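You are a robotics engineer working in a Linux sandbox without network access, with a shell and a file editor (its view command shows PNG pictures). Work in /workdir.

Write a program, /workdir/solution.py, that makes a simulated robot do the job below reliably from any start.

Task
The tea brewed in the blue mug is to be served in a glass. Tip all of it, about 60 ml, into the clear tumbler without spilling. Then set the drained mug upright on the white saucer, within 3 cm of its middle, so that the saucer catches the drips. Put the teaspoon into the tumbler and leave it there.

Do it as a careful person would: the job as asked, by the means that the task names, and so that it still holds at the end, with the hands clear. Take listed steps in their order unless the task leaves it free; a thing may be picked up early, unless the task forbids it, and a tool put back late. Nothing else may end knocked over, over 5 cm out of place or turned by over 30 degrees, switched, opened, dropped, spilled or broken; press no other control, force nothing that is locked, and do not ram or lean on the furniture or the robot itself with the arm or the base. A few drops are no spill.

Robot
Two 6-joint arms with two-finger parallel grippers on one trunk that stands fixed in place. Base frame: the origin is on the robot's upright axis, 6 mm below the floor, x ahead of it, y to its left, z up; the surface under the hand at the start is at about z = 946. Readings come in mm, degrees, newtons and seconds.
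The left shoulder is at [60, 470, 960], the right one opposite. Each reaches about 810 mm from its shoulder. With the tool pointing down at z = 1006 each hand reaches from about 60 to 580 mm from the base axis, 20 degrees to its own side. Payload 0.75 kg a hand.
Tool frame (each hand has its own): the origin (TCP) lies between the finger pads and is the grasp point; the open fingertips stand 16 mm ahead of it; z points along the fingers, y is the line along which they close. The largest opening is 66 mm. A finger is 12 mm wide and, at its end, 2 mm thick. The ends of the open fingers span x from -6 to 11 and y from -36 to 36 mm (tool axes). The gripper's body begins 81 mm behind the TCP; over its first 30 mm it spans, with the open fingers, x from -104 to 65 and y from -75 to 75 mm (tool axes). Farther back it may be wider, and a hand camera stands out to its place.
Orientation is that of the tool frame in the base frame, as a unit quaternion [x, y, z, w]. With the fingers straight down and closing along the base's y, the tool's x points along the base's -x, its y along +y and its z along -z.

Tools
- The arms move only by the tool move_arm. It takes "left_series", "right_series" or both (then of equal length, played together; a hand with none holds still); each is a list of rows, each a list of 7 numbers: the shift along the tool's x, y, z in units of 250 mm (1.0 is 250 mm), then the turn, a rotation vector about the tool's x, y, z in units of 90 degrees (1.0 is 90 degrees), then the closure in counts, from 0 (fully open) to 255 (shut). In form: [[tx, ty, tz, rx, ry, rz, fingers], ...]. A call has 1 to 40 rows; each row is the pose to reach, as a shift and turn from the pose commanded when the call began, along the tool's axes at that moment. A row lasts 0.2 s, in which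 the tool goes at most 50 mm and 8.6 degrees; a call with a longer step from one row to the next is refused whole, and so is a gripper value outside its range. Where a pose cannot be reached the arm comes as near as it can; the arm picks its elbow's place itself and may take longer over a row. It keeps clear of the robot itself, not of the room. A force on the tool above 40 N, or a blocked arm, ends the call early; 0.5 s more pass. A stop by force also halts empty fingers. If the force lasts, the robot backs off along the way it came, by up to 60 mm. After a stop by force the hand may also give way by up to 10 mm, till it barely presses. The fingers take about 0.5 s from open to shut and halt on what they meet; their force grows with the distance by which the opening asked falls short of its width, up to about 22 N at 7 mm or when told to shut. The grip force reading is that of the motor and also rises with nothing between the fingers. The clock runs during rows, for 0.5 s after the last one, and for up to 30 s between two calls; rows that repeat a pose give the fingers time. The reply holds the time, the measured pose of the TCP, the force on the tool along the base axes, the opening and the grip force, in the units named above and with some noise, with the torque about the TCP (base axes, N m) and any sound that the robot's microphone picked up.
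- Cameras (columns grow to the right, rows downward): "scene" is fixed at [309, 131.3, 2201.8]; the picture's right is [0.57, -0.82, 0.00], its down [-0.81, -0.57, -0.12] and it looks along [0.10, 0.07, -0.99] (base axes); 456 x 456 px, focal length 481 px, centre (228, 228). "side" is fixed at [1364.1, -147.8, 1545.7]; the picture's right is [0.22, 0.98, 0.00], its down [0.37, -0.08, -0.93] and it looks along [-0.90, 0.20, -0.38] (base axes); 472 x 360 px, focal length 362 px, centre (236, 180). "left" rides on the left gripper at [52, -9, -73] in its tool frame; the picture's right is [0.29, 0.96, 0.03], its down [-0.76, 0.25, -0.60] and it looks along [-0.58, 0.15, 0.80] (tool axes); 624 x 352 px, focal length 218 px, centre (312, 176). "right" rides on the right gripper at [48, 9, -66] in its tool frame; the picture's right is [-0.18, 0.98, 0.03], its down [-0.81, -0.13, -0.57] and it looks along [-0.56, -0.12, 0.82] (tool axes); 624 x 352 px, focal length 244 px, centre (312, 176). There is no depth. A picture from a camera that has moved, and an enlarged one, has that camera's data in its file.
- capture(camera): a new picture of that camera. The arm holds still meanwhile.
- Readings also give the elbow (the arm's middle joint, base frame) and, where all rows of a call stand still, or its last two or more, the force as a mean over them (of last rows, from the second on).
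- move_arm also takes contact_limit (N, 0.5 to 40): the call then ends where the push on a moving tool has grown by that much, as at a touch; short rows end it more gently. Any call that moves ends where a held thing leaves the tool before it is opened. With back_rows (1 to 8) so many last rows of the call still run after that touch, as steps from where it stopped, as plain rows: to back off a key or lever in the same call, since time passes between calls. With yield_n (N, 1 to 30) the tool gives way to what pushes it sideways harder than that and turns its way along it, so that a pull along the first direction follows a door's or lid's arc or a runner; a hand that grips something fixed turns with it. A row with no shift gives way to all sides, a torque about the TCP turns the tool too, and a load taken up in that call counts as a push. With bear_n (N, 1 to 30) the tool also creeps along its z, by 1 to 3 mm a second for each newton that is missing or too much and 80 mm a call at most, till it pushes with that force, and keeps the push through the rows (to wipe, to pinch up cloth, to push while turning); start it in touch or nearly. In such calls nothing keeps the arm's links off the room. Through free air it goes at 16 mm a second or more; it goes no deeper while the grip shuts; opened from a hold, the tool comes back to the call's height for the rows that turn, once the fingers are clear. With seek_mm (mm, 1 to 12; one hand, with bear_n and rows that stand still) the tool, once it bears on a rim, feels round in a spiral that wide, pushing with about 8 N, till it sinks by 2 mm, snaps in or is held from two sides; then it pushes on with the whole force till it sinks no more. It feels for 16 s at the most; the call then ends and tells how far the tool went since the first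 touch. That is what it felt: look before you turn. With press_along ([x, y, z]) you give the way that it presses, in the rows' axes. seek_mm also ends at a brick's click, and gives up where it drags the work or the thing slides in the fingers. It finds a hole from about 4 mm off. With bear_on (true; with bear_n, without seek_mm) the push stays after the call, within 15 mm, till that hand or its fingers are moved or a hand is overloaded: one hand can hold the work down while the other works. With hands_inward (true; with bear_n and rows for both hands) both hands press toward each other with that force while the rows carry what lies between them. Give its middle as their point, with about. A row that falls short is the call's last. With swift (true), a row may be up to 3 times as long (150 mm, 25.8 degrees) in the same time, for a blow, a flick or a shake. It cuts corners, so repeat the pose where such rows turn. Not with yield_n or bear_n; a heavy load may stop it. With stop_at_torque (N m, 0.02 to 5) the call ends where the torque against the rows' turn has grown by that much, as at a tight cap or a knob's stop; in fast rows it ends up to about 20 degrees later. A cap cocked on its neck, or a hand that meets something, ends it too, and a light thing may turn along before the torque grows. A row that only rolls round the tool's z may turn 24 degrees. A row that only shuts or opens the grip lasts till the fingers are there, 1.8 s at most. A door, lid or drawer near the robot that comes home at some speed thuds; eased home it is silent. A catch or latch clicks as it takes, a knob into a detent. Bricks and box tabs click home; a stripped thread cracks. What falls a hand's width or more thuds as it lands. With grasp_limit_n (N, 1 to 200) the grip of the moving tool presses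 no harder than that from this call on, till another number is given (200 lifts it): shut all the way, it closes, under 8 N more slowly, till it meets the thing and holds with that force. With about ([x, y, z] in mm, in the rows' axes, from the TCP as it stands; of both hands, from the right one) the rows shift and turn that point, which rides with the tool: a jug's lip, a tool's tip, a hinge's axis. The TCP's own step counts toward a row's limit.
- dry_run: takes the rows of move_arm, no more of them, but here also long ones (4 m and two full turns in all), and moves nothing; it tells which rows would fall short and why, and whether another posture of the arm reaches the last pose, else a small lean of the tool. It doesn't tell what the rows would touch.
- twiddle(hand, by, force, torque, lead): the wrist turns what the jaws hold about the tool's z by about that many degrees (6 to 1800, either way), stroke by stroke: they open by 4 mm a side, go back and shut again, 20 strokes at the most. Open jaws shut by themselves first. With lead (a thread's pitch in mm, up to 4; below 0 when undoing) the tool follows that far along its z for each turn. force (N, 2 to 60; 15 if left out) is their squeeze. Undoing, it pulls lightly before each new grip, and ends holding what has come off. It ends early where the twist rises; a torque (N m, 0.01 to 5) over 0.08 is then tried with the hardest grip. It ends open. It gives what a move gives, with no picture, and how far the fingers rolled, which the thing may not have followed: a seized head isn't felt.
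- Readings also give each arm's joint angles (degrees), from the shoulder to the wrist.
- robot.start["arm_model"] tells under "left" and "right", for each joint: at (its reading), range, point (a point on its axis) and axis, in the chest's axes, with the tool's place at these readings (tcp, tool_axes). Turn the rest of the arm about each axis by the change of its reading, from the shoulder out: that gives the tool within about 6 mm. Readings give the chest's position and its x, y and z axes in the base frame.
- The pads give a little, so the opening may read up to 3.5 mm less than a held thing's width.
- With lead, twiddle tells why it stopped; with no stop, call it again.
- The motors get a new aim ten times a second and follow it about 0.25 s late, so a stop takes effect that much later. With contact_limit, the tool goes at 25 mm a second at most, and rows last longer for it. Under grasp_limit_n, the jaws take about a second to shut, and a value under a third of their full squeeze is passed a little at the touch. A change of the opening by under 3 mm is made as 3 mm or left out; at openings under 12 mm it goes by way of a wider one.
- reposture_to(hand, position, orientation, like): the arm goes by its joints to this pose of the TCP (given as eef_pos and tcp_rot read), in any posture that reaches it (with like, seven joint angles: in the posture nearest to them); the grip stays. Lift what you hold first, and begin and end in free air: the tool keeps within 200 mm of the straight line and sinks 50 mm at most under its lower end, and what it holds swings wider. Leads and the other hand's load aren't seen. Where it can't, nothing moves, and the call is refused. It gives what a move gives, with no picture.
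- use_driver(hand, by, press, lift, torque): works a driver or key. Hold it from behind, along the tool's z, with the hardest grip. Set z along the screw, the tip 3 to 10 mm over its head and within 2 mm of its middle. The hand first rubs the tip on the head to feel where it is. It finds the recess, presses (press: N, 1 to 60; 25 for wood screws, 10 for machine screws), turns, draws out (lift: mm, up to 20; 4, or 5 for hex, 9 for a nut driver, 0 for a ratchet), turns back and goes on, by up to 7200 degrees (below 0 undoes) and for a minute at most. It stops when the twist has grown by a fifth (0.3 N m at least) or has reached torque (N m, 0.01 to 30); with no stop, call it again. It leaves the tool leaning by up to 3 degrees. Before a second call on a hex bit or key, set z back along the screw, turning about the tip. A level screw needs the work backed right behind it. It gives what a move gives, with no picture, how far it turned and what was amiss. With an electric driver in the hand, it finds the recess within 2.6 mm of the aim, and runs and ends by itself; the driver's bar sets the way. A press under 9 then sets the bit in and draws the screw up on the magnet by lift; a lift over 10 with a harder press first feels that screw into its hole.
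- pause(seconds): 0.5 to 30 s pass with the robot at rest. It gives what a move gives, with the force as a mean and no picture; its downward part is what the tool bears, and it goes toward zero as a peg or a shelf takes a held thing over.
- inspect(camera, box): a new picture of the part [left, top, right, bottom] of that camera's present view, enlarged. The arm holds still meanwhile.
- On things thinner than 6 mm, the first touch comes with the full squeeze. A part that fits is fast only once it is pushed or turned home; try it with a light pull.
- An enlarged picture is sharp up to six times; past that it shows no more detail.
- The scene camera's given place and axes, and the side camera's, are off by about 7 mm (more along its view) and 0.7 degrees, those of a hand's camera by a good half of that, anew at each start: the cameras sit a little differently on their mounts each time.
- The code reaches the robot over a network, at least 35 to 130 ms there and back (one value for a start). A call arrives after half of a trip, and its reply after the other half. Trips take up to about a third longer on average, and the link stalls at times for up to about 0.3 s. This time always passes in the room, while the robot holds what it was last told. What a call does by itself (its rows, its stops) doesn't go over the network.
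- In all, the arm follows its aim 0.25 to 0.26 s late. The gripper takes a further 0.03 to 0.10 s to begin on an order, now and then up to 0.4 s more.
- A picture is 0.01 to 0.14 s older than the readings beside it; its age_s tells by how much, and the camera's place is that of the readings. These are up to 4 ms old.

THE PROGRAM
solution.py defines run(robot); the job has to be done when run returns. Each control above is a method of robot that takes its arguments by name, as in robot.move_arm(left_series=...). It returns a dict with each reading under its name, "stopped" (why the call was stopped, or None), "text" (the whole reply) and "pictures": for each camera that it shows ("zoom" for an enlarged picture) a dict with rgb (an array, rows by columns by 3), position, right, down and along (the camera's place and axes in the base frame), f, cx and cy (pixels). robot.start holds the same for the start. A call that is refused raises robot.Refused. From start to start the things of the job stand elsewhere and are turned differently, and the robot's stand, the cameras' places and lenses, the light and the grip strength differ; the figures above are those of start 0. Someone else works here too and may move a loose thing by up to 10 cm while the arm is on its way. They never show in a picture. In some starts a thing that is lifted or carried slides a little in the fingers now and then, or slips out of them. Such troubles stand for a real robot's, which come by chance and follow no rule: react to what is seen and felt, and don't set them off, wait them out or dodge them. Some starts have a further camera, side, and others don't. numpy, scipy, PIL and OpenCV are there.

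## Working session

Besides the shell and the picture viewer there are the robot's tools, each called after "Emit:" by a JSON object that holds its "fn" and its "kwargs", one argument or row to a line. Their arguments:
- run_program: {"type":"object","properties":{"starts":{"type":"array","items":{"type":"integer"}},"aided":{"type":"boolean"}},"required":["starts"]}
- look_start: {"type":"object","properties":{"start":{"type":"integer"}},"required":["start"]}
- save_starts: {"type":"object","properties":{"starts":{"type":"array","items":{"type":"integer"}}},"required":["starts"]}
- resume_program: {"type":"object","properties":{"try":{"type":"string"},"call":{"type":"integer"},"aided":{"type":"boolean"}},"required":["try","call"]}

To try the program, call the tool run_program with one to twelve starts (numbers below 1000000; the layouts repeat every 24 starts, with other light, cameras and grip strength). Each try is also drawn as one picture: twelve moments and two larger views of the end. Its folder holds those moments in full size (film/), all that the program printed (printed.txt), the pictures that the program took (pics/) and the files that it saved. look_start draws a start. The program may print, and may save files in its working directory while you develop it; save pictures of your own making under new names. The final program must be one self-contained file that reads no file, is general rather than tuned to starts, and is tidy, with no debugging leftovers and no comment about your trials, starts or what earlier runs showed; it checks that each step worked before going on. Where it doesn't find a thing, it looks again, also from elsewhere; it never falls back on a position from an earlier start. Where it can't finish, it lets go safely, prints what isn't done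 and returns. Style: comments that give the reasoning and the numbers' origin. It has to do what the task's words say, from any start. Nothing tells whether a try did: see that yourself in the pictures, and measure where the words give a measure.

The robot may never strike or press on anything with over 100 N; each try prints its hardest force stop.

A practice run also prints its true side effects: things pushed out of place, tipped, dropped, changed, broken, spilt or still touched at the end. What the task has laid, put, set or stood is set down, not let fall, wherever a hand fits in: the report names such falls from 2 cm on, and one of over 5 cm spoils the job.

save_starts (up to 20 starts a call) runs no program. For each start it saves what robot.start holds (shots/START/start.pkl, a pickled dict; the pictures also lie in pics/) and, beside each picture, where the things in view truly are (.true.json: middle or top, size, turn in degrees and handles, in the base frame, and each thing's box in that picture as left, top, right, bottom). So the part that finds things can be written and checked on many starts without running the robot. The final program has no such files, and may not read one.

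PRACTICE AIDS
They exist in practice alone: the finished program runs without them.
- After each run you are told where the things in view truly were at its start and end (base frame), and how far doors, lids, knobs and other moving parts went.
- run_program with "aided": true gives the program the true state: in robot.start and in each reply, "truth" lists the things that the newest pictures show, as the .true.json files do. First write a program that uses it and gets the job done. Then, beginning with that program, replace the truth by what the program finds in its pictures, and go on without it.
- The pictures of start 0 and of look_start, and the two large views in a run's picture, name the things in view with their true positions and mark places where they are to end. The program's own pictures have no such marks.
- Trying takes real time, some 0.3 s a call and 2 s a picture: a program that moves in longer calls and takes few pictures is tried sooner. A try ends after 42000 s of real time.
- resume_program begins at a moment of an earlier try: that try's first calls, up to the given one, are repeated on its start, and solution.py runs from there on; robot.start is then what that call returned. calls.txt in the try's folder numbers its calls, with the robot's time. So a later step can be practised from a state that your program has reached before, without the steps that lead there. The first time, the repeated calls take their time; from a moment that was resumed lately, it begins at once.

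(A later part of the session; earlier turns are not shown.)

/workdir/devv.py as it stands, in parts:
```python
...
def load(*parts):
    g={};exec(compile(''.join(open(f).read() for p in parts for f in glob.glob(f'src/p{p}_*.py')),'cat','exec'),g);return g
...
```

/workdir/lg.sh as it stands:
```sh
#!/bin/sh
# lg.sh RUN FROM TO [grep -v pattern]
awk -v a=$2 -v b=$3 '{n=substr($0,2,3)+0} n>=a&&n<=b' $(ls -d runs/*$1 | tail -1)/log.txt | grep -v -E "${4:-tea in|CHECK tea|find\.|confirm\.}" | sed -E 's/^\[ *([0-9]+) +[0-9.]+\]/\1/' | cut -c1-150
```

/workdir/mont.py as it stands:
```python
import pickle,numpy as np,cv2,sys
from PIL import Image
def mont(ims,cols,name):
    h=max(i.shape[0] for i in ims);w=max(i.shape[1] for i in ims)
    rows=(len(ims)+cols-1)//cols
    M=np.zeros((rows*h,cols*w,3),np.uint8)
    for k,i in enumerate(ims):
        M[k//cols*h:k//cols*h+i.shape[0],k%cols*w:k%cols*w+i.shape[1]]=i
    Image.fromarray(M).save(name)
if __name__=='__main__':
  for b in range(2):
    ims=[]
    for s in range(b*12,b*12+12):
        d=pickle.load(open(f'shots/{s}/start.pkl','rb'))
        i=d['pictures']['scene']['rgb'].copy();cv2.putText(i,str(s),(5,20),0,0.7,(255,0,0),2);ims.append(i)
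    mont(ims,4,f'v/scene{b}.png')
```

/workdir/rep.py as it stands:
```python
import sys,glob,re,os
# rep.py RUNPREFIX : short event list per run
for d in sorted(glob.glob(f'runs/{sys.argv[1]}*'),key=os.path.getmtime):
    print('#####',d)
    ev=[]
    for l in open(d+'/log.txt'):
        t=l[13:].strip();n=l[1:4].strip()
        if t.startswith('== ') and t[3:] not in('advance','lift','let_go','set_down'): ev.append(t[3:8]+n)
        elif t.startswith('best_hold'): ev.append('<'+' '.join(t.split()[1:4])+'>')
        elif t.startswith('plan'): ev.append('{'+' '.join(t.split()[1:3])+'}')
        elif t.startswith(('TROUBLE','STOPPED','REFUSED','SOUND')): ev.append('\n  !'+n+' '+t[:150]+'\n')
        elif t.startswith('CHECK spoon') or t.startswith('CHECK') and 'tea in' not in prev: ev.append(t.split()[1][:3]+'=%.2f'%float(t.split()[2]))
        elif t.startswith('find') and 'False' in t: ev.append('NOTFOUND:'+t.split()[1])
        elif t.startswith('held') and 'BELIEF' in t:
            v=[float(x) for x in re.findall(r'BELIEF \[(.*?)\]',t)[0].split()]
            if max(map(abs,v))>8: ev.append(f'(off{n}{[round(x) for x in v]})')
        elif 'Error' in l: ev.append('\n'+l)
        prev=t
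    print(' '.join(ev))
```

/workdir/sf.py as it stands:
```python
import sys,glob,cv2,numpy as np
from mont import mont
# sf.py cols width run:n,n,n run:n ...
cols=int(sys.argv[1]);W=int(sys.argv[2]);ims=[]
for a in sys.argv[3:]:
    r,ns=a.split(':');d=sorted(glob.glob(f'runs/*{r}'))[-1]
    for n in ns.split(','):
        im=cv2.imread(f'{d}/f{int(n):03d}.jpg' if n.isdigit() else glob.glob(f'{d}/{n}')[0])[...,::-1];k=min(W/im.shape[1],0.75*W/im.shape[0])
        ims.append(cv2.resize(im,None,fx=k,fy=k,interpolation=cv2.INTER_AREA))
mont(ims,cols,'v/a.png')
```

Emit:
{"fn": "run_program", "kwargs": {
  "starts": [3,5,7,8,9,10,12,13,16,20],
  "aided": true
}}

```text
start 3: the program ran to its end; ended at 222 s after 480 calls; force stops 0; side effects: blue mug tipped; blue mug was dropped, not set down; picture: runs/023_start3/film.png
truly, at the start (base frame, mm): blue mug middle [598.0, 223.0, 993.0], turned -79.0 degrees; tumbler middle [585.0, 419.0, 992.0], turned 170.0 degrees; saucer middle [442.0, 167.0, 956.0], turned 92.0 degrees; teaspoon middle [569.0, 626.0, 953.0], turned 167.0 degrees; bamboo trivet middle [529.0, -150.0, 950.0], turned -40.0 degrees
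truly, at the end (base frame, mm): blue mug middle [602.0, 191.0, 976.0], turned -3.0 degrees; tumbler middle [585.0, 419.0, 992.0], turned 170.0 degrees; saucer middle [442.0, 167.0, 956.0], turned 92.0 degrees; teaspoon middle [569.0, 626.0, 953.0], turned 167.0 degrees; bamboo trivet middle [529.0, -150.0, 950.0], turned -40.0 degrees
truly, parts that move: near cable flap turns from 0 (shut) to 100 (open) degrees: -0 at the start, -0 to -0 on the way, -0 at the end; far cable flap turns from 0 (shut) to 100 (open) degrees: -0 at the start, -0 to -0 on the way, -0 at the end
Trouble: the left arm stopped in row 28 (left hand): the held thing left the tool; the commanded pose is now the measured one
Trouble: the mug is not to be seen
Trouble: the mug is not to be seen
Trouble: the mug is not to be seen
Trouble: the mug is not to be seen
Trouble: the mug is not to be seen
Not done: tip the tea into the tumbler; set the mug on the saucer; put the spoon into the tumbler
clock 222.5 calls 480

start 5: the program ran to its end; ended at 333 s after 281 calls; force stops 0; side effects: none; picture: runs/023_start5/film.png
truly, at the start (base frame, mm): blue mug middle [570.0, -159.0, 979.0], turned -81.0 degrees; tumbler middle [478.0, 63.0, 978.0], turned -84.0 degrees; saucer middle [348.0, -276.0, 942.0], turned 61.0 degrees; teaspoon middle [587.0, 241.0, 939.0], turned -168.0 degrees; bamboo trivet middle [469.0, -488.0, 936.0], turned -56.0 degrees; milk jug middle [652.0, 490.0, 982.0], turned 77.0 degrees
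truly, at the end (base frame, mm): blue mug middle [345.0, -295.0, 985.0], turned -116.0 degrees; tumbler middle [478.0, 63.0, 978.0], turned -84.0 degrees; saucer middle [348.0, -276.0, 942.0], turned 61.0 degrees; teaspoon middle [492.0, 57.0, 1001.0], turned 129.0 degrees; bamboo trivet middle [469.0, -488.0, 936.0], turned -56.0 degrees; milk jug middle [652.0, 490.0, 982.0], turned 77.0 degrees
truly, parts that move: near cable flap turns from 0 (shut) to 100 (open) degrees: -0 at the start, -0 to -0 on the way, -0 at the end; far cable flap turns from 0 (shut) to 100 (open) degrees: -0 at the start, -0 to -0 on the way, -0 at the end
Trouble: the spoon is no longer where it was
Trouble: the left arm stopped in row 6 (left hand): the held thing left the tool; the commanded pose is now the measured one
Trouble: the left arm stopped in row 6 (left hand): the held thing left the tool; the commanded pose is now the measured one
Done.
clock 331.8 calls 281

start 7: the program ran to its end; ended at 231 s after 196 calls; force stops 0; side effects: none; picture: runs/023_start7/film.png
truly, at the start (base frame, mm): blue mug middle [613.0, -10.0, 980.0], turned -94.0 degrees; tumbler middle [477.0, 93.0, 979.0], turned 96.0 degrees; saucer middle [490.0, -40.0, 943.0], turned -17.0 degrees; teaspoon middle [518.0, 240.0, 940.0], turned 141.0 degrees; bamboo trivet middle [469.0, -358.0, 937.0], turned -118.0 degrees
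truly, at the end (base frame, mm): blue mug middle [494.0, -57.0, 987.0], turned -85.0 degrees; tumbler middle [477.0, 93.0, 979.0], turned 96.0 degrees; saucer middle [490.0, -40.0, 943.0], turned -17.0 degrees; teaspoon middle [481.0, 81.0, 1000.0], turned 113.0 degrees; bamboo trivet middle [469.0, -358.0, 937.0], turned -118.0 degrees
truly, parts that move: near cable flap turns from 0 (shut) to 100 (open) degrees: -0 at the start, -0 to -0 on the way, -0 at the end; far cable flap turns from 0 (shut) to 100 (open) degrees: -0 at the start, -0 to -0 on the way, -0 at the end
Trouble: the spoon is no longer where it was
Done.
clock 230.1 calls 196

start 8: the program ran to its end; ended at 212 s after 157 calls; force stops 0; side effects: none; picture: runs/023_start8/film.png
truly, at the start (base frame, mm): blue mug middle [639.0, -29.0, 984.0], turned -105.0 degrees; tumbler middle [523.0, 36.0, 983.0], turned 124.0 degrees; saucer middle [529.0, -292.0, 947.0], turned -76.0 degrees; teaspoon middle [428.0, 158.0, 944.0], turned -179.0 degrees; bamboo trivet middle [494.0, -536.0, 940.0], turned -108.0 degrees; milk jug middle [680.0, 528.0, 987.0], turned 79.0 degrees
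truly, at the end (base frame, mm): blue mug middle [492.0, -316.0, 990.0], turned -159.0 degrees; tumbler middle [523.0, 39.0, 983.0], turned 120.0 degrees; saucer middle [516.0, -307.0, 947.0], turned -96.0 degrees; teaspoon middle [535.0, 36.0, 1004.0], turned 152.0 degrees; bamboo trivet middle [494.0, -536.0, 940.0], turned -108.0 degrees; milk jug middle [680.0, 528.0, 987.0], turned 79.0 degrees
truly, parts that move: near cable flap turns from 0 (shut) to 100 (open) degrees: -0 at the start, -0 to -0 on the way, -0 at the end; far cable flap turns from 0 (shut) to 100 (open) degrees: -0 at the start, -0 to -0 on the way, -0 at the end
Trouble: the left hand does not see the spoon where it should be
Done.
clock 211.2 calls 157

start 9: the program ran to its end; ended at 219 s after 170 calls; force stops 0; side effects: none; picture: runs/023_start9/film.png
truly, at the start (base frame, mm): blue mug middle [663.0, -91.0, 980.0], turned -77.0 degrees; tumbler middle [515.0, 117.0, 979.0], turned 51.0 degrees; saucer middle [454.0, -138.0, 943.0], turned 112.0 degrees; teaspoon middle [490.0, 289.0, 940.0], turned 136.0 degrees; bamboo trivet middle [514.0, -480.0, 937.0], turned -75.0 degrees; milk jug middle [610.0, 585.0, 983.0], turned 152.0 degrees
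truly, at the end (base frame, mm): blue mug middle [436.0, -140.0, 986.0], turned -169.0 degrees; tumbler middle [515.0, 117.0, 979.0], turned 51.0 degrees; saucer middle [454.0, -138.0, 943.0], turned 112.0 degrees; teaspoon middle [523.0, 107.0, 1000.0], turned 124.0 degrees; bamboo trivet middle [514.0, -480.0, 937.0], turned -75.0 degrees; milk jug middle [610.0, 585.0, 983.0], turned 152.0 degrees
truly, parts that move: near cable flap turns from 0 (shut) to 100 (open) degrees: -0 at the start, -0 to -0 on the way, -0 at the end; far cable flap turns from 0 (shut) to 100 (open) degrees: -0 at the start, -0 to -0 on the way, -0 at the end
Done.
clock 218.4 calls 170

start 10: the program ran to its end; ended at 204 s after 171 calls; force stops 0; side effects: none; picture: runs/023_start10/film.png
truly, at the start (base frame, mm): blue mug middle [670.0, -340.0, 989.0], turned -98.0 degrees; tumbler middle [483.0, -170.0, 987.0], turned -164.0 degrees; saucer middle [436.0, -419.0, 951.0], turned 15.0 degrees; teaspoon middle [508.0, -41.0, 948.0], turned 116.0 degrees; bamboo trivet middle [404.0, -761.0, 945.0], turned -85.0 degrees
truly, at the end (base frame, mm): blue mug middle [425.0, -435.0, 995.0], turned -138.0 degrees; tumbler middle [483.0, -170.0, 987.0], turned -164.0 degrees; saucer middle [436.0, -419.0, 951.0], turned 15.0 degrees; teaspoon middle [494.0, -165.0, 1009.0], turned -164.0 degrees; bamboo trivet middle [404.0, -761.0, 945.0], turned -85.0 degrees
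truly, parts that move: near cable flap turns from 0 (shut) to 100 (open) degrees: -0 at the start, -0 to -0 on the way, -0 at the end; far cable flap turns from 0 (shut) to 100 (open) degrees: -0 at the start, -0 to -0 on the way, -0 at the end
Done.
clock 203.9 calls 171

start 12: the program ran to its end; ended at 228 s after 169 calls; force stops 0; side effects: none; picture: runs/023_start12/film.png
truly, at the start (base frame, mm): blue mug middle [695.0, -179.0, 991.0], turned -94.0 degrees; tumbler middle [620.0, 87.0, 990.0], turned 73.0 degrees; saucer middle [413.0, -181.0, 954.0], turned 109.0 degrees; teaspoon middle [472.0, 152.0, 951.0], turned 86.0 degrees; bamboo trivet middle [459.0, -568.0, 948.0], turned -65.0 degrees; milk jug middle [649.0, 586.0, 994.0], turned 61.0 degrees
truly, at the end (base frame, mm): blue mug middle [394.0, -184.0, 998.0], turned 173.0 degrees; tumbler middle [620.0, 87.0, 990.0], turned 73.0 degrees; saucer middle [413.0, -181.0, 954.0], turned 109.0 degrees; teaspoon middle [628.0, 77.0, 1011.0], turned 125.0 degrees; bamboo trivet middle [459.0, -568.0, 948.0], turned -65.0 degrees; milk jug middle [649.0, 586.0, 994.0], turned 61.0 degrees
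truly, parts that move: near cable flap turns from 0 (shut) to 100 (open) degrees: -0 at the start, -0 to -0 on the way, -0 at the end; far cable flap turns from 0 (shut) to 100 (open) degrees: -0 at the start, -0 to -0 on the way, -0 at the end
Done.
clock 227.3 calls 169

start 13: the program ran to its end; ended at 260 s after 211 calls; force stops 0; side effects: none; picture: runs/023_start13/film.png
truly, at the start (base frame, mm): blue mug middle [617.0, -346.0, 982.0], turned -97.0 degrees; tumbler middle [678.0, -191.0, 980.0], turned -60.0 degrees; saucer middle [462.0, -226.0, 944.0], turned -97.0 degrees; teaspoon middle [552.0, 56.0, 941.0], turned -120.0 degrees; bamboo trivet middle [467.0, -626.0, 938.0], turned -149.0 degrees; milk jug middle [650.0, 323.0, 984.0], turned 101.0 degrees
truly, at the end (base frame, mm): blue mug middle [459.0, -244.0, 988.0], turned -117.0 degrees; tumbler middle [678.0, -191.0, 980.0], turned -60.0 degrees; saucer middle [462.0, -226.0, 944.0], turned -97.0 degrees; teaspoon middle [687.0, -183.0, 1002.0], turned -143.0 degrees; bamboo trivet middle [467.0, -626.0, 938.0], turned -149.0 degrees; milk jug middle [650.0, 323.0, 984.0], turned 101.0 degrees
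truly, parts that move: near cable flap turns from 0 (shut) to 100 (open) degrees: -0 at the start, -0 to -0 on the way, -0 at the end; far cable flap turns from 0 (shut) to 100 (open) degrees: -0 at the start, -0 to -0 on the way, -0 at the end
Trouble: the right arm stopped in row 7 (right hand): the held thing left the tool; the commanded pose is now the measured one
Done.
clock 259.9 calls 211

start 16: the program ran to its end; ended at 160 s after 124 calls; force stops 0; side effects: none; picture: runs/023_start16/film.png
truly, at the start (base frame, mm): blue mug middle [731.0, -163.0, 988.0], turned -79.0 degrees; tumbler middle [593.0, 21.0, 987.0], turned -5.0 degrees; saucer middle [444.0, 6.0, 951.0], turned 2.0 degrees; teaspoon middle [524.0, 209.0, 948.0], turned 103.0 degrees; bamboo trivet middle [520.0, -404.0, 945.0], turned -53.0 degrees
truly, at the end (base frame, mm): blue mug middle [450.0, -14.0, 994.0], turned -90.0 degrees; tumbler middle [593.0, 21.0, 987.0], turned -5.0 degrees; saucer middle [444.0, 6.0, 951.0], turned 2.0 degrees; teaspoon middle [604.0, 14.0, 1008.0], turned 146.0 degrees; bamboo trivet middle [520.0, -404.0, 945.0], turned -53.0 degrees
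truly, parts that move: near cable flap turns from 0 (shut) to 100 (open) degrees: -0 at the start, -0 to -0 on the way, -0 at the end; far cable flap turns from 0 (shut) to 100 (open) degrees: -0 at the start, -0 to -0 on the way, -0 at the end
Done.
clock 159.9 calls 124

start 20: the program ran to its end; ended at 183 s after 148 calls; force stops 0; side effects: none; picture: runs/023_start20/film.png
truly, at the start (base frame, mm): blue mug middle [710.0, -170.0, 996.0], turned -91.0 degrees; tumbler middle [586.0, 66.0, 995.0], turned 12.0 degrees; saucer middle [538.0, -181.0, 959.0], turned 162.0 degrees; teaspoon middle [445.0, 119.0, 956.0], turned -15.0 degrees; bamboo trivet middle [470.0, -477.0, 953.0], turned -100.0 degrees; milk jug middle [614.0, 542.0, 999.0], turned 76.0 degrees; sugar bowl lid middle [723.0, 479.0, 1025.0], turned -138.0 degrees
truly, at the end (base frame, mm): blue mug middle [641.0, 387.0, 996.0], turned -122.0 degrees; tumbler middle [586.0, 66.0, 995.0], turned 12.0 degrees; saucer middle [538.0, -181.0, 959.0], turned 162.0 degrees; teaspoon middle [445.0, 119.0, 956.0], turned -15.0 degrees; bamboo trivet middle [470.0, -477.0, 953.0], turned -100.0 degrees; milk jug middle [614.0, 542.0, 999.0], turned 76.0 degrees
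truly, parts that move: near cable flap turns from 0 (shut) to 100 (open) degrees: -0 at the start, -0 to -0 on the way, -0 at the end; far cable flap turns from 0 (shut) to 100 (open) degrees: -0 at the start, -0 to -0 on the way, -0 at the end
Trouble: there is no way on with the mug
Trouble: there is no way on with the mug
Trouble: there is no way on with the mug
Trouble: there is no way on with the mug
Trouble: there is no way on with the mug
Trouble: there is no way on with the mug
Not done: set the mug on the saucer; put the spoon into the tumbler
clock 183.3 calls 148
```

```bash
cd /workdir; python3 rep.py 023 | cut -c1-420 | grep -v "^ surve.*NOTFOUND" | head -70; ./lg.sh 023_start3 6 6 | grep best;  ./lg.sh 023_start3 21 36
```

```text
##### runs/023_start16
surve0 <1.88 right -1> take6 {1.43 1.0} pour33 (off37[3, -4, -14]) (off38[1, 0, -10]) (off40[4, -3, -12]) (off44[9, -3, -7]) tea=0.26 {0.43 0.5} (off49[3, 10, -4]) stand49 (off50[4, 9, -4]) surve69 <7.89 left 1> <6.6 left 1> take75 {6.63 1.0} {6.72 0.0} put_i105 (off107[-9, 6, 3]) (off109[-9, 5, 3]) (off110[-10, 5, 3]) (off112[-9, 5, 4]) surve119 spo=0.63 leave124
##### runs/023_start10
surve0 <0.59 right 1> take6 {0.22 1.0} pour30 tea=0.22 {0.54 0.5} stand46 (off48[8, -3, 0]) surve67 <inf None> <1.99 left 1> take73 {inf 1.0} {1.18 0.0} put_a101 surve117 <1.11 right 1> take123 {0.93 1.0} put_i152 surve166 spo=0.63 leave171
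##### runs/023_start9
surve0 <13.17 right -1> <8.36 right 1> take6 {inf 1.0} {8.03 0.5} put_a29 surve47 <3.22 left 1> <7.69 left 1> take53 (off74[9, 1, -1]) {2.31 1.0} pour78 tea=0.25 {2.0 1.0} stand94 surve115 <3.17 left 1> <1.24 left 1> take121 {3.16 1.0} {1.23 0.0} put_i151 surve165 spo=0.57 leave170
##### runs/023_start20
surve0 <inf None> <8.55 right 1> take6 {17.89 1.0} {7.57 0.5} put_a29 (off30[10, -3, 4]) (off31[18, -2, 4]) surve47 <3.48 left 1> <7.1 left 1> take53 {5.06 1.0} {6.96 0.5} pour77 tea=0.30 {inf 0.0} {inf 0.0} put_a91 
  !91 TROUBLE in put_aside there is no way on with the mug
 recov91 surve92 NOTFOUND:spoon {inf 0.0} {inf 0.0} put_a106 
  !106 TROUBLE in put_aside there is no way on with the mug
 recov106 surve107 {inf 0.0} {inf 0.0} put_a111 
  !111 TROUBLE in put_aside there is no way on with the mug
 recov111 surve112 {inf 0.0} {inf 0.0} put_a116 
  !116 TROUBLE in put_aside there is no way on with the mug
 recov116 surve117 {inf 0.0} {inf 0.0} put_a121 
  !121 TROUBLE in put_aside there is no way on with the mug
 recov121 surve122 {inf 0.0} {inf 0.0} put_a126 
  !126 TROUBLE in put_aside there is no way on with the mug
 recov126 surve127 leave131 {1.77 0.5} put_a131 (off132[18, -8, 2]) (off133[16, -6, 2])
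##### runs/023_start8
surve0 <6.11 right 1> <6.45 right 1> take6 {3.09 1.0} {3.05 0.5} pour31 tea=0.33 {11.34 0.0} {11.2 0.0} (off47[35, -7, -6]) stand47 (off48[35, -8, -5]) (off49[29, -6, -4]) (off51[28, -6, -4]) (off52[27, -5, -4]) surve79 <3.47 left 1> <1.57 left 1> take85 
  !99 TROUBLE in take the left hand does not see the spoon where it should be
 surve103 <4.39 left 1> <1.55 left 1> take110 {3.6 1.0} {1.4 0.0} (off138[-16, -11, 7]) put_i138 (off139[-16, -11, 6]) (off142[-9, 0, 3]) surve152 spo=0.57 leave157
##### runs/023_start12
surve0 <inf None> <8.31 right 1> take6 (off26[13, -1, 0]) {inf 1.0} {8.3 0.5} put_a28 (off29[9, 0, -2]) surve46 <3.47 left 1> <7.97 left 1> take52 (off72[10, 2, 0]) {5.69 1.0} {8.92 0.5} pour76 (off77[6, 2, 8]) tea=0.36 {7.13 1.0} {11.26 0.5} stand92 surve114 <5.0 left 1> <4.22 left 1> take120 {4.35 1.0} {4.26 0.0} put_i150 surve164 spo=0.60 leave169
##### runs/023_start13
surve0 <0.53 right 1> take6 (off28[1, 9, -2]) {0.5 1.0} pour31 (off32[2, 8, -2]) tea=0.33 {0.41 0.5} stand47 (off49[10, 1, -1]) (off51[10, 0, 0]) (off52[10, -2, -2]) surve67 <inf None> <5.92 left 1> take73 (off100[16, -17, -5]) (off101[16, -18, -6]) {inf 1.0} {6.01 0.0} put_a101 (off102[9, -24, -8]) surve115 <3.03 right 1> <4.18 right 1> take121 
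  !151 STOPPED move_arm stopped in row 7 (right hand): the held thing left the tool; the commanded pose is now the measured one
 
  !152 TROUBLE in carry the right arm stopped in row 7 (right hand): the held thing left the tool; the commanded pose is now the measured one
 recov152 surve156 <4.4 right 1> <5.97 right 1> take162 {3.12 1.0} {6.0 0.0} put_i192 surve206 spo=0.57 leave211
##### runs/023_start7
surve0 <4.79 right 1> <4.54 right 1> take6 {3.35 1.0} {3.22 0.5} pour30 tea=0.32 {2.31 0.5} (off46[13, 8, 5]) stand46 (off47[13, 8, 4]) (off48[14, 4, 3]) (off50[14, 5, 3]) (off51[13, 3, 2]) surve67 <6.86 left 1> <1.39 left 1> take73 
  !87 TROUBLE in confirm the spoon is no longer where it was
 surve91 <8.25 left 1> <1.53 left 1> take97 {inf 1.0} {1.43 0.0} put_a125 surve141 <1.11 left 1> take147 {0.89 1.0} (off177[-8, -4, 0]) put_i177 (off178[-8, -4, 0]) surve191 spo=0.63 leave196
##### runs/023_start5
surve0 <0.7 right 1> take6 {0.34 1.0} pour30 tea=0.36 {1.18 0.5} (off46[12, -3, 3]) stand46 (off47[12, -3, 3]) (off48[14, -1, 2]) (off50[14, 0, 1]) (off51[15, 0, 0]) surve68 <11.65 left 1> <1.6 left 1> take74 
  !85 TROUBLE in confirm the spoon is no longer where it was
 surve89 <6.25 left 1> <1.69 left 1> take95 
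  !122 STOPPED move_arm stopped in row 6 (left hand): the held thing left the tool; the commanded pose is now the measured one
 
  !123 TROUBLE in carry the left arm stopped in row 6 (left hand): the held thing left the tool; the commanded pose is now the measured one
 recov123 surve127 NOTFOUND:spoon <6.26 left 1> <1.69 left 1> take144 {inf 1.0} {1.2 0.0} put_a172 surve187 <1.12 left 1> take193 {0.92 1.0} 
  !223 STOPPED move_arm stopped in row 6 (left hand): the held thing left the tool; the commanded pose is now the measured one
 
  !224 TROUBLE in carry the left arm stopped in row 6 (left hand): the held thing left the tool; the commanded pose is now the measured one
 recov224 surve228 <1.91 left 1> take234 {0.96 1.0} put_i262 surve276 spo=0.60 leave281
##### runs/023_start3
surve0 <0.94 left 1> take6 (off26[9, 4, -1]) {0.24 1.0} pour30 (off37[10, 4, -1]) 
  !43 STOPPED move_arm stopped in row 28 (left hand): the held thing left the tool; the commanded pose is now the measured one
 
  !44 TROUBLE in carry the left arm stopped in row 28 (left hand): the held thing left the tool; the commanded pose is now the measured one
 recov44 surve48 NOTFOUND:mug NOTFOUND:mug NOTFOUND:mug 
  !120 TROUBLE in advance the mug is not to be seen
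  !192 TROUBLE in advance the mug is not to be seen
  !264 TROUBLE in advance the mug is not to be seen
  !336 TROUBLE in advance the mug is not to be seen
  !408 TROUBLE in advance the mug is not to be seen
6 best_hold 0.94 left 1 mug p[72 0 59] z[0 0.83 -0.56] x[0 -0.56 -0.83] serves=True
21  move l 1 at [582 167 1010] off [0.2 -0.8 1.1 -0.3 -0.6 0.2] q [-43 28 75 57 51 -87] w 24.2 
22    TRUTH blue mug [600, 224, 993] -77 0 [946, 1041] [[612, 171, 1001]]
22  move l 5 at [602 170 995] off [-0.7 -1.4 0.5 -0.5 -0.7 0.3] q [-41 32 72 57 49 -87] w 23.9 
23    TRUTH blue mug [603, 221, 993] -74 0 [946, 1041] [[618, 169, 1001]]
23  move l 2 at [606 170 998] off [-0.1 -1.9 -0.9 -0.3 -0.7 0.1] q [-41 32 71 57 49 -85] w 16.1 T
24    TRUTH blue mug [604, 221, 994] -73 1 [945, 1043] [[619, 170, 1003]]
24  open 0.0 12.5
25 == lift
26    TRUTH blue mug [601, 220, 1031] -72 10 [972, 1090] [[618, 171, 1048]]
26  move l 6 at [607 171 1046] off [0.7 -1.2 2.6 -1.6 -1.1 0.5] q [-41 30 65 52 53 -78] w 10.9 
26   held mug [607.2 169.6 1042.7] tilt 2.0 yaw -78.9 TRUE-BELIEF [8.6 3.6 -0.7]
27   fit 14 lift.sight_mug v0.91 s0.82 blue [0.3 0.5 0.9 -0.2 1.1 0.8]
27   learn left d [3.7 1.3 3.9 -1.7 -1.1 1.6] res [1.2 0.6 -2.5 -0.3 0 1.7] slip [-1.0 0 1.1 0.1 4.3 -6.6] sc 5.1
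27   held mug [612.4 170.9 1047.0] tilt 9.7 yaw -73.6 TRUE-BELIEF [3.4 2.3 -5.0]
28    TRUTH blue mug [600, 225, 1029] -77 2 [979, 1079] [[612, 173, 1039]]
28  move l 3 at [604 174 1040] off [-0.5 1.4 -2.7 -1.2 -0.3 0.9] q [-42 29 70 58 51 -76] w 10.7 
28   held mug [605.9 172.3 1037.3] tilt 1.2 yaw -78.5 TRUE-BELIEF [3.9 2.9 -4.3]
28 plan 0.24 1.0 (1, '[569 343 1121]')
30    TRUTH blue mug [570, 294, 1034] -82 3 [983, 1084] [[577, 241, 1044]]
30  move l 5 at [568 241 1045] off [-0.3 -0.8 1.3 -1.0 -0.6 0.8] q [-37 13 95 65 38 -81] w 10.7 
30   held mug [569.8 239.4 1041.3] tilt 1.1 yaw -84.2 TRUE-BELIEF [5.0 3.9 -3.3]
30 == pour
31    TRUTH blue mug [570, 295, 1033] -82 3 [982, 1083] [[577, 242, 1043]]
31  move l 1 at [568 242 1043] off [-0.5 0.7 0 -1.0 -0.4 0.9] q [-37 13 95 64 38 -81] w 10.7 
31   held mug [569.7 240.9 1040.0] tilt 1.1 yaw -84.1 TRUE-BELIEF [5.2 3.4 -3.0]
32   fit 16 pour.sight_mug v0.98 s0.83 blue [0.2 -0.1 1.1 1.0 1.5 0.4]
32   learn left d [2.3 1.7 1.3 -0.2 0 0.7] res [0.5 0.2 -1.1 -0.2 -0.3 1.2] slip [-1.5 0.1 1.9 0 3.9 -7.3] sc 5.2
32   held mug [572.9 242.7 1041.4] tilt 1.9 yaw -82.9 TRUE-BELIEF [1.9 1.5 -4.4]
34    TRUTH blue mug [576, 316, 1090] -80 45 [1010, 1170] [[583, 284, 1133]]
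34  move l 15 at [577 292 1131] off [0.8 -1.0 5.5 -0.5 -1.1 0] q [-17 1 94 -14 22 -33] w 10.7 
34   held mug [579.6 288.5 1129.4] tilt 45.3 yaw -80.2 TRUE-BELIEF [1.3 -2.2 -2.4]
35   fit 18 pour.sight_mug v0.36 s0.88 blue [-0.4 -1.1 0.6 -0.4 0 1.0]
35   learn left d [0.6 -2.8 0.9 -0.7 0.4 -0.2] res [-0.1 -0.1 1.1 0 0.1 0.8] slip [-1.5 0 2.9 -0.1 3.3 -7.1] sc 6.4
35   held mug [581.0 285.2 1129.9] tilt 45.7 yaw -80.0 TRUE-BELIEF [-0.2 1.0 -2.9]
36    TRUTH blue mug [575, 316, 1090] -80 46 [1010, 1170] [[583, 284, 1133]]
```

View /workdir/runs/023_start3/film.png

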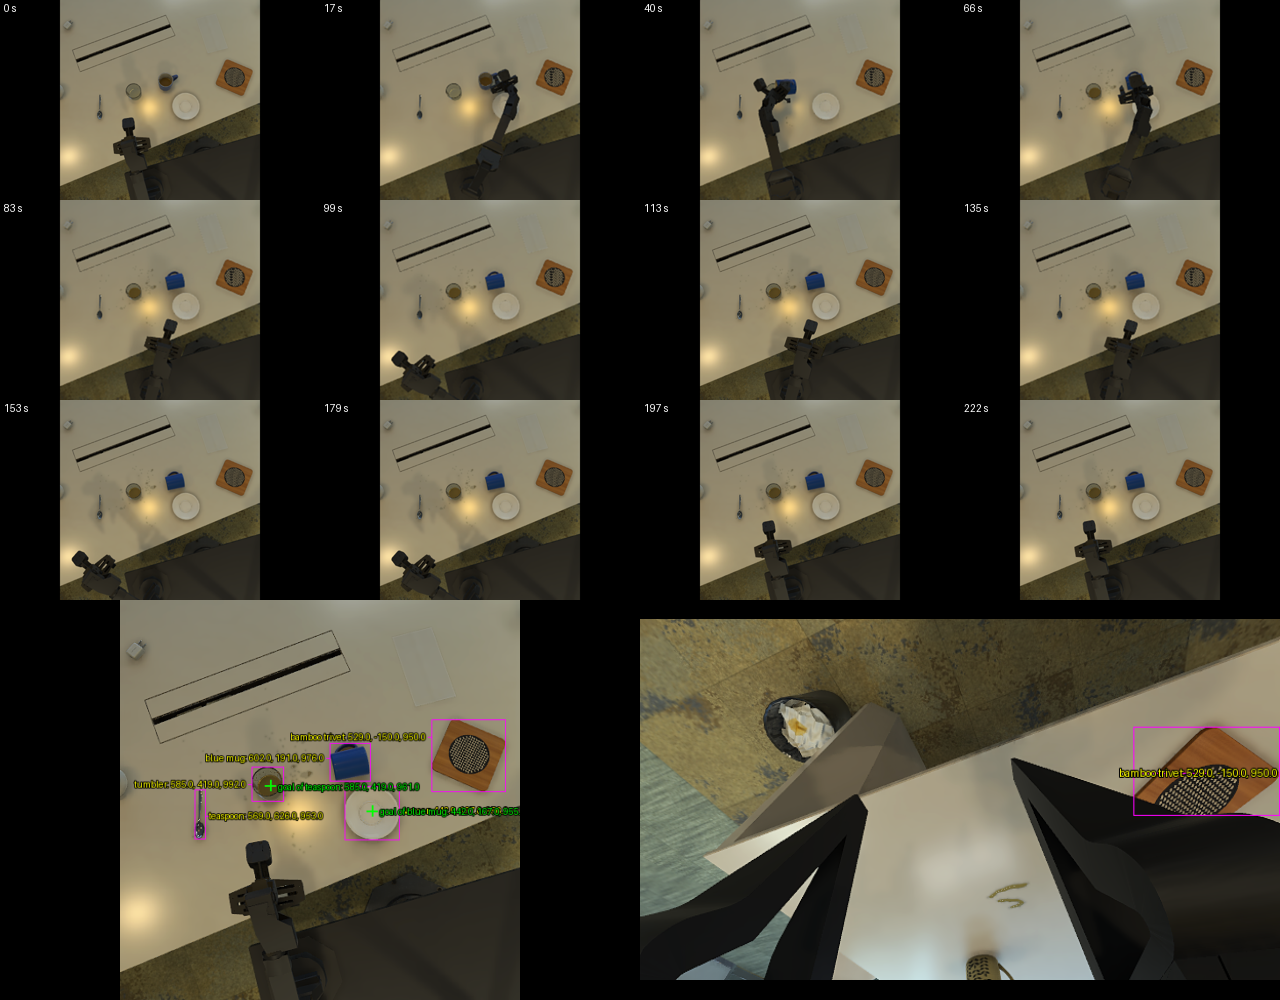

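```bash
cd /workdir && ./lg.sh 023_start3 37 48; python3 - <<'E'
import pickle
L=pickle.load(open('/workdir/runs/023_start3/texts.pkl','rb'))
for n,k,t in L:
    if n in(24,41,42,43,44): print(n,k,[l for l in t.split('\n') if 'right' not in l and 'chest' not in l and 'elbow' not in l and 'joint' not in l])
E
for s in 5 13; do grep -B3 -A3 STOPPED runs/023_start$s/log.txt | cut -c1-150; done
```

```text
37    TRUTH blue mug [593, 324, 1087] -86 69 [1015, 1159] [[594, 312, 1140]]
37  move l 4 at [579 314 1137] off [-0.6 0.3 -1.2 -0.2 -0.4 0.1] q [-11 0 95 -37 25 -17] w 7.8 
37   held mug [581.7 309.8 1135.4] tilt 55.1 yaw -75.3 TRUE-BELIEF [10.1 4.5 -1.4]
38   fit 20 pour.sight_mug v0.56 s0.81 blue [0.8 -0.9 -2.8 -0.8 -0.1 0.2]
38   learn left d [1.4 0.1 1.5 -0.8 0 0.2] res [-0.6 1.5 -3.6 -1.4 2.3 2.1] slip [-9.3 -1.1 9.9 11.7 -5.7 -13.6] sc 6.0
38   held mug [594.0 310.8 1139.0] tilt 66.7 yaw -82.9 TRUE-BELIEF [-2.1 3.4 -5.0]
39    TRUTH blue mug [593, 323, 1087] -85 69 [1015, 1158] [[594, 312, 1140]]
40    TRUTH blue mug [577, 348, 1097] -61 75 [1023, 1171] [[586, 341, 1150]]
41    TRUTH blue mug [590, 397, 1113] 51 101 [1043, 1184] [[598, 414, 1164]]
41  move l 79 at [587 422 1164] off [-1.4 0.5 -1.7 0.7 -0.4 0.1] q [16 12 86 -84 68 -7] w 7.3 
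41   held mug [599.8 416.8 1163.8] tilt 111.3 yaw 44.1 TRUE-BELIEF [-4.0 -0.6 -5.8]
43    TRUTH blue mug [602, 191, 976] -3 89 [915, 1037] [[649, 180, 953]]
43 STOPPED move_arm stopped in row 28 (left hand): the held thing left the tool; the commanded pose is now the measured one
44  move l 32 at [558 247 1082] off [2.0 5.9 39.4 -16.7 1.7 -0.2] q [-35 11 83 37 51 -56] w 0.0 
44 TROUBLE in carry the left arm stopped in row 28 (left hand): the held thing left the tool; the commanded pose is now the measured one
44 == recover
45  move l 5 at [532 244 1107] off [-0.5 -0.4 0.3 -0.1 -0.7 -0.1] q [-38 7 84 38 54 -57] w 0.0 
46  move l 5 at [531 243 1180] off [0.1 -2.0 0.1 -0.4 -0.6 -0.2] q [-38 8 69 33 65 -47] w 0.0 
47  open 66.0 65.8
48  swing l at [301 470 1158] off [0.2 0.5 0.4 0.2 -0.7 0.2] q [-1 -22 93 0 105 -3]
48 == survey
24 move_arm ['clock: 16.1', 'left_eef_pos: [606.3, 163.5, 1007.7]', 'left_tcp_rot: [-0.111, 0.872, 0.006, 0.476]', 'left_ft_force: [-8.6, 7.1, 2.1]', 'left_mean force: [-12.05, 9.26, -0.05]', 'left_ft_torque: [0.25, -0.08, -0.23]', 'left_grip_width: 12.5', 'left_grasp_force: 31.1']
41 move_arm ['clock: 48.5', 'left_eef_pos: [581.5, 426.6, 1167.1]', 'left_tcp_rot: [-0.321, 0.686, -0.639, 0.137]', 'left_ft_force: [-1.9, -2.6, 1.1]', 'left_ft_torque: [0.34, 0.02, 0.43]', 'left_grip_width: 7.3', 'left_grasp_force: 31.3']
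42 pause ['clock: 54.1', 'left_eef_pos: [581.5, 426.6, 1167.1]', 'left_tcp_rot: [-0.322, 0.685, -0.639, 0.136]', 'left_ft_force: [-0.7, -1.5, 0.8]', 'left_mean force: [-1.56, -2.32, 1.06]', 'left_ft_torque: [0.36, 0.0, 0.37]', 'left_grip_width: 7.3', 'left_grasp_force: 31.1']
43 move_arm ['clock: 60.7', 'left_eef_pos: [551.0, 239.9, 1088.1]', 'left_tcp_rot: [-0.047, 0.91, 0.003, 0.411]', 'left_ft_force: [5.5, -5.5, 4.5]', 'left_ft_torque: [0.32, 0.25, 0.23]', 'left_grip_width: 0.0', 'left_grasp_force: 24.3', 'stopped in row 28 (left hand): the held thing left the tool; the commanded pose is now the measured one']
44 reposture_to ['clock: 61.5', 'left_eef_pos: [551.8, 240.4, 1089.4]', 'left_tcp_rot: [-0.048, 0.909, 0.004, 0.414]', 'left_ft_force: [-0.4, 0.9, -4.5]', 'left_ft_torque: [0.17, 0.34, 0.29]', 'left_grip_width: 0.0', 'left_grasp_force: 24.1']
[120  148.7]  open 0.0 1.6
[121  149.8] == lift
[122  152.3]    TRUTH teaspoon [560, 219, 939] -156 13 [928, 950] [[577, 227, 939]]
[122  152.3] STOPPED move_arm stopped in row 6 (left hand): the held thing left the tool; the commanded pose is now the measured one
[123  153.1]  move l 6 at [552 211 1005] off [2.9 -1.5 1.6 -0.4 -0.7 -0.1] q [-19 26 70 -25 71 -24] w 0.0 
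[123  153.1] TROUBLE in carry the left arm stopped in row 6 (left hand): the held thing left the tool; the commanded pose is now the measured one
[123  153.1] == recover
--
[222  266.4]    TRUTH teaspoon [446, 254, 984] -107 14 [972, 996] [[452, 272, 984]]
[222  266.4]   fit 80 confirm.examine v1.00 s0.97 dark [-0.3 0.5 -1.7 0 0 0]
[223  268.8]    TRUTH teaspoon [468, 284, 939] -129 18 [927, 951] [[481, 299, 939]]
[223  268.8] STOPPED move_arm stopped in row 6 (left hand): the held thing left the tool; the commanded pose is now the measured one
[224  269.6]  move l 29 at [481 277 1038] off [-14.2 232.2 -130.3 -21.2 73.9 76.4] q [-15 11 84 -20 78 -64] w 0.0 
[224  269.6] TROUBLE in carry the left arm stopped in row 6 (left hand): the held thing left the tool; the commanded pose is now the measured one
[224  269.6] == recover
[149  185.8]  open 0.0 6.1
[150  186.9] == lift
[151  189.4]    TRUTH teaspoon [390, -57, 941] 85 5 [933, 950] [[388, -77, 941]]
[151  189.4] STOPPED move_arm stopped in row 7 (right hand): the held thing left the tool; the commanded pose is now the measured one
[152  190.2]  move r 7 at [374 -70 997] off [1.0 -0.4 -4.3 0.1 0.2 0.1] q [46 23 73 9 76 141] w 0.0 
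[152  190.2] TROUBLE in carry the right arm stopped in row 7 (right hand): the held thing left the tool; the commanded pose is now the measured one
[152  190.2] == recover
```

```bash
cd /workdir && ./lg.sh 023_start8 6 6 | grep best; ./lg.sh 023_start8 36 72 | grep -v "open"| cut -c1-140
```

```text
6 best_hold 6.11 right 1 mug p[72 0 59] z[0 0.83 -0.56] x[0 -0.56 -0.83] serves=True
6 best_hold 6.45 right 1 mug p[72 0 59] z[0 0.83 -0.56] x[0 -0.56 -0.83] serves=True
36   fit 18 pour.sight_mug v1.00 s0.68 blue [0.4 -0.9 0.7 1.1 -1.1 -0.9]
36   learn right d [-0.2 0.1 -0.1 0.1 0 0.1] res [-0.1 -0.1 -0.5 0.1 0.1 -0.1] slip [0.3 -0.5 -0.1 3.3 32.7 0.9] sc 5.6
36   held mug [550.3 -99.8 1129.0] tilt 44.4 yaw -90.5 TRUE-BELIEF [-0.2 0.7 -3.0]
38    TRUTH blue mug [548, -47, 1087] -95 55 [1005, 1169] [[542, -74, 1134]]
38  move r 4 at [542 -76 1140] off [-0.5 -0.3 2.6 0.5 -0.7 0.3] q [50 25 86 -124 47 77] w 7.6 
38   held mug [543.5 -80.4 1139.2] tilt 54.7 yaw -95.6 TRUE-BELIEF [-0.4 0.3 -2.2]
39   fit 20 pour.sight_mug v1.00 s0.68 blue [-0.4 -1.0 -1.0 0.3 0.1 0.3]
39   learn right d [0 0 -0.3 0 0 0.0] res [-0.1 -0.1 -1.0 0.1 0 0.0] slip [0.3 -0.5 -0.3 3.0 32.5 1.1] sc 5.1
39   held mug [543.4 -80.4 1138.8] tilt 54.5 yaw -95.2 TRUE-BELIEF [-0.3 0.3 -1.8]
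41    TRUTH blue mug [538, -20, 1108] -159 90 [1041, 1175] [[521, -18, 1159]]
42    TRUTH blue mug [527, 5, 1121] 151 109 [1042, 1199] [[505, 23, 1167]]
42  move r 63 at [506 22 1168] off [-0.1 -2.4 6.1 1.7 -0.6 0.0] q [57 31 71 -124 41 16] w 7.4 
42   held mug [506.8 19.3 1171.5] tilt 110.6 yaw 149.1 TRUE-BELIEF [-0.7 -2.4 -1.5]
44    TRUTH blue mug [554, -88, 1024] -84 9 [968, 1080] [[561, -141, 1035]]
44  move r 32 at [568 -145 1043] off [-0.4 -0.6 -1.3 -0.8 -0.5 0.1] q [43 25 98 -125 45 138] w 7.1 
44   held mug [567.7 -146.9 1038.7] tilt 0.9 yaw -84.9 TRUE-BELIEF [-5.6 -0.2 -0.7]
45   fit 22 pour.sight_mug v1.00 s0.88 blue [0.4 0.3 2.3 1.1 1.0 0.0]
45   learn right d [-1.9 0.2 -1.3 -0.9 0.4 0.7] res [0 0.3 1.9 -0.8 1.6 0.3] slip [0.1 -0.7 -1.6 2.4 39.3 0.0] sc 5.7
45   held mug [564.1 -147.2 1037.7] tilt 7.4 yaw -83.3 TRUE-BELIEF [-2.0 0.1 0.3]
45 == advance
45 plan 11.34 0.0 (2, '[531 -299 946]')
45 plan 11.2 0.0 (1, '[540 -120 940]')
47    TRUTH blue mug [557, -319, 1019] -113 38 [953, 1085] [[541, -370, 1029]]
47  move r 22 at [543 -379 1030] off [1.1 -1.4 -1.7 -0.7 -0.2 0.0] q [24 6 107 -63 41 88] w 7.4 
47   held mug [507.5 -369.0 1038.1] tilt 0.7 yaw -110.0 TRUE-BELIEF [34.6 -7.1 -6.1]
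47 == stand_on_saucer
48    TRUTH blue mug [558, -318, 1021] -113 38 [955, 1086] [[542, -369, 1031]]
48  move r 1 at [543 -377 1031] off [1.5 0.1 -0.7 -0.3 -0.2 0.1] q [24 6 106 -63 40 88] w 7.4 
48   held mug [507.9 -367.6 1039.1] tilt 0.4 yaw -109.9 TRUE-BELIEF [35.2 -7.5 -5.1]
49   fit 24 stand_on_saucer.sight_mug v1.00 s0.79 blue [-0.1 0.1 0.3 -1.6 -0.4 0]
49   learn right d [3.9 -0.6 -0.5 -0.7 0.1 0.9] res [0.3 -0.1 -0.5 -0.6 -0.1 -0.5] slip [-0.9 -0.2 -2.1 4.8 38.9 0.8] sc 5.7
49   held mug [514.5 -369.3 1037.6] tilt 1.0 yaw -109.1 TRUE-BELIEF [28.6 -5.8 -3.6]
50    TRUTH blue mug [558, -318, 1022] -113 38 [957, 1087] [[542, -368, 1032]]
51    TRUTH blue mug [550, -318, 1001] -114 39 [936, 1066] [[533, -368, 1011]]
51  move r 3 at [539 -378 1011] off [-0.2 -0.9 -2.9 -0.7 0 0.0] q [25 6 110 -66 40 94] w 7.4 
51   held mug [506.2 -368.6 1017.9] tilt 0.7 yaw -110.0 TRUE-BELIEF [27.9 -5.5 -3.9]
52   fit 26 stand_on_saucer.sight_mug v1.00 s0.71 blue [0 1.7 3.6 0.2 -0.5 0.9]
52   learn right d [0.1 0.3 0.5 0 0 0.1] res [0.1 1.1 2.3 -0.3 0 -0.3] slip [-0.9 -0.2 -2.3 5.5 38.6 0.8] sc 5.3
52   held mug [506.8 -368.8 1017.6] tilt 0.7 yaw -109.9 TRUE-BELIEF [27.3 -5.3 -3.6]
53 == set_down
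54    TRUTH blue mug [551, -317, 1001] -114 38 [937, 1065] [[534, -368, 1010]]
54  move r 1 at [539 -377 1011] off [1.2 -0.6 3.9 -0.3 -0.9 -0.3] q [25 6 110 -68 40 96] w 7.4 
55  move r 1 at [539 -377 1010] off [1.0 -0.6 3.3 0.1 -1.1 -0.5] q [25 6 110 -68 40 97] w 7.3 
56    TRUTH blue mug [550, -318, 1000] -114 38 [938, 1063] [[533, -368, 1008]]
56  move r 1 at [539 -378 1009] off [0.4 -1.3 2.0 0.1 -1.4 -0.7] q [25 6 111 -69 40 98] w 7.4 
57    TRUTH blue mug [550, -315, 1000] -113 36 [938, 1062] [[533, -367, 1006]]
57  move r 3 at [539 -376 1007] off [0.6 0.3 4.0 0.3 -1.9 -0.9] q [26 7 111 -70 40 100] w 7.3 T
58    TRUTH blue mug [544, -315, 998] -106 31 [931, 1064] [[533, -368, 999]]
58  move r 4 at [539 -378 1001] off [0.4 -1.1 1.9 0.7 -1.4 -1.1] q [25 7 111 -70 40 101] w 7.4 T
59    TRUTH blue mug [543, -315, 998] -105 30 [931, 1064] [[533, -368, 999]]
59  move r 3 at [539 -378 1000] off [1.0 -1.3 5.5 0.3 -1.9 -0.9] q [25 7 112 -72 39 102] w 7.1 T
60    TRUTH blue mug [544, -314, 998] -104 29 [932, 1064] [[534, -368, 1000]]
60 == let_go
61    TRUTH blue mug [525, -308, 994] -129 18 [927, 1060] [[493, -352, 988]]
61  move r 22 at [504 -363 991] off [-0.3 2.3 9.1 0.9 -1.9 0] q [31 4 119 -79 42 113] w 10.6 T
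62    TRUTH blue mug [523, -311, 993] -130 17 [927, 1059] [[489, -353, 987]]
63    TRUTH blue mug [523, -309, 993] -131 15 [929, 1057] [[489, -351, 989]]
64    TRUTH blue mug [512, -308, 990] -138 0 [943, 1038] [[472, -344, 998]]
64  move r 7 at [466 -351 1003] off [-1.9 0.8 -2.0 0.1 -0.1 0.1] q [36 -1 122 -72 47 109] w 18.3 
65    TRUTH blue mug [510, -309, 990] -138 0 [943, 1038] [[471, -345, 998]]
67    TRUTH blue mug [507, -310, 991] -137 6 [937, 1044] [[467, -347, 993]]
67    TRUTH saucer [529, -293, 950] -76 6 [930, 969] 
67  move r 9 at [468 -353 993] off [2.5 -1.8 15.7 1.0 -2.9 -0.7] q [36 0 125 -79 47 118] w 14.8 T
68    TRUTH blue mug [501, -312, 991] -145 12 [931, 1052] [[457, -342, 988]]
68    TRUTH saucer [528, -294, 953] -78 11 [927, 979] 
69    TRUTH blue mug [491, -316, 990] -161 0 [943, 1038] [[441, -333, 998]]
69    TRUTH saucer [516, -307, 947] -96 0 [937, 957] 
69  move r 8 at [428 -338 1001] off [-0.6 -0.1 -0.7 0.4 -0.3 0.2] q [42 -5 127 -72 52 113] w 18.5 
70    TRUTH saucer [515, -307, 947] -95 0 [937, 957] 
72  move r 9 at [427 -339 971] off [-0.5 -1.2 -2.7 -0.5 0.1 -0.3] q [43 -1 130 -76 51 120] w 14.6 T
```

```bash
cd /workdir && for s in 8 7 5 13; do grep -E "sight_mug" runs/023_start$s/log.txt | tail -3 | cut -c1-100; done; python3 sf.py 4 520 023_start8:22,23,25 023_start7:22,24,26 023_start5:22,24,26 023_start13:22,24,26
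```

```text
[ 45   62.4]   fit 22 pour.sight_mug v1.00 s0.88 blue [0.4 0.3 2.3 1.1 1.0 0.0]
[ 49   69.2]   fit 24 stand_on_saucer.sight_mug v1.00 s0.79 blue [-0.1 0.1 0.3 -1.6 -0.4 0]
[ 52   70.9]   fit 26 stand_on_saucer.sight_mug v1.00 s0.71 blue [0 1.7 3.6 0.2 -0.5 0.9]
[ 44   60.9]   fit 22 pour.sight_mug v1.00 s0.93 blue [0.9 -0.4 4.4 1.6 0.8 -2.0]
[ 48   65.3]   fit 24 stand_on_saucer.sight_mug v1.00 s0.84 blue [1.3 0 5.1 1.4 2.1 0.5]
[ 51   67.3]   fit 26 stand_on_saucer.sight_mug v1.00 s0.82 blue [1.8 -0.6 4.2 3.1 2.9 0.2]
[ 44   58.7]   fit 22 pour.sight_mug v1.00 s0.79 blue [-0.1 -0.6 1.9 0.9 -0.4 0.9]
[ 48   65.5]   fit 24 stand_on_saucer.sight_mug v1.00 s0.83 blue [0.9 0.3 5.8 -0.3 0.7 -0.5]
[ 51   67.4]   fit 26 stand_on_saucer.sight_mug v1.00 s0.81 blue [1.3 0.2 4.0 -0.3 0.8 0.6]
[ 45   59.2]   fit 22 pour.sight_mug v1.00 s0.79 blue [0.1 1.0 1.1 -0.5 -2.3 -0.8]
[ 49   65.3]   fit 24 stand_on_saucer.sight_mug v1.00 s0.68 blue [0.3 -0.2 1.1 0.1 -1.0 -0.8]
[ 52   67.0]   fit 26 stand_on_saucer.sight_mug v1.00 s0.86 blue [0.5 0.5 3.7 1.8 -0.4 -0.1]
```

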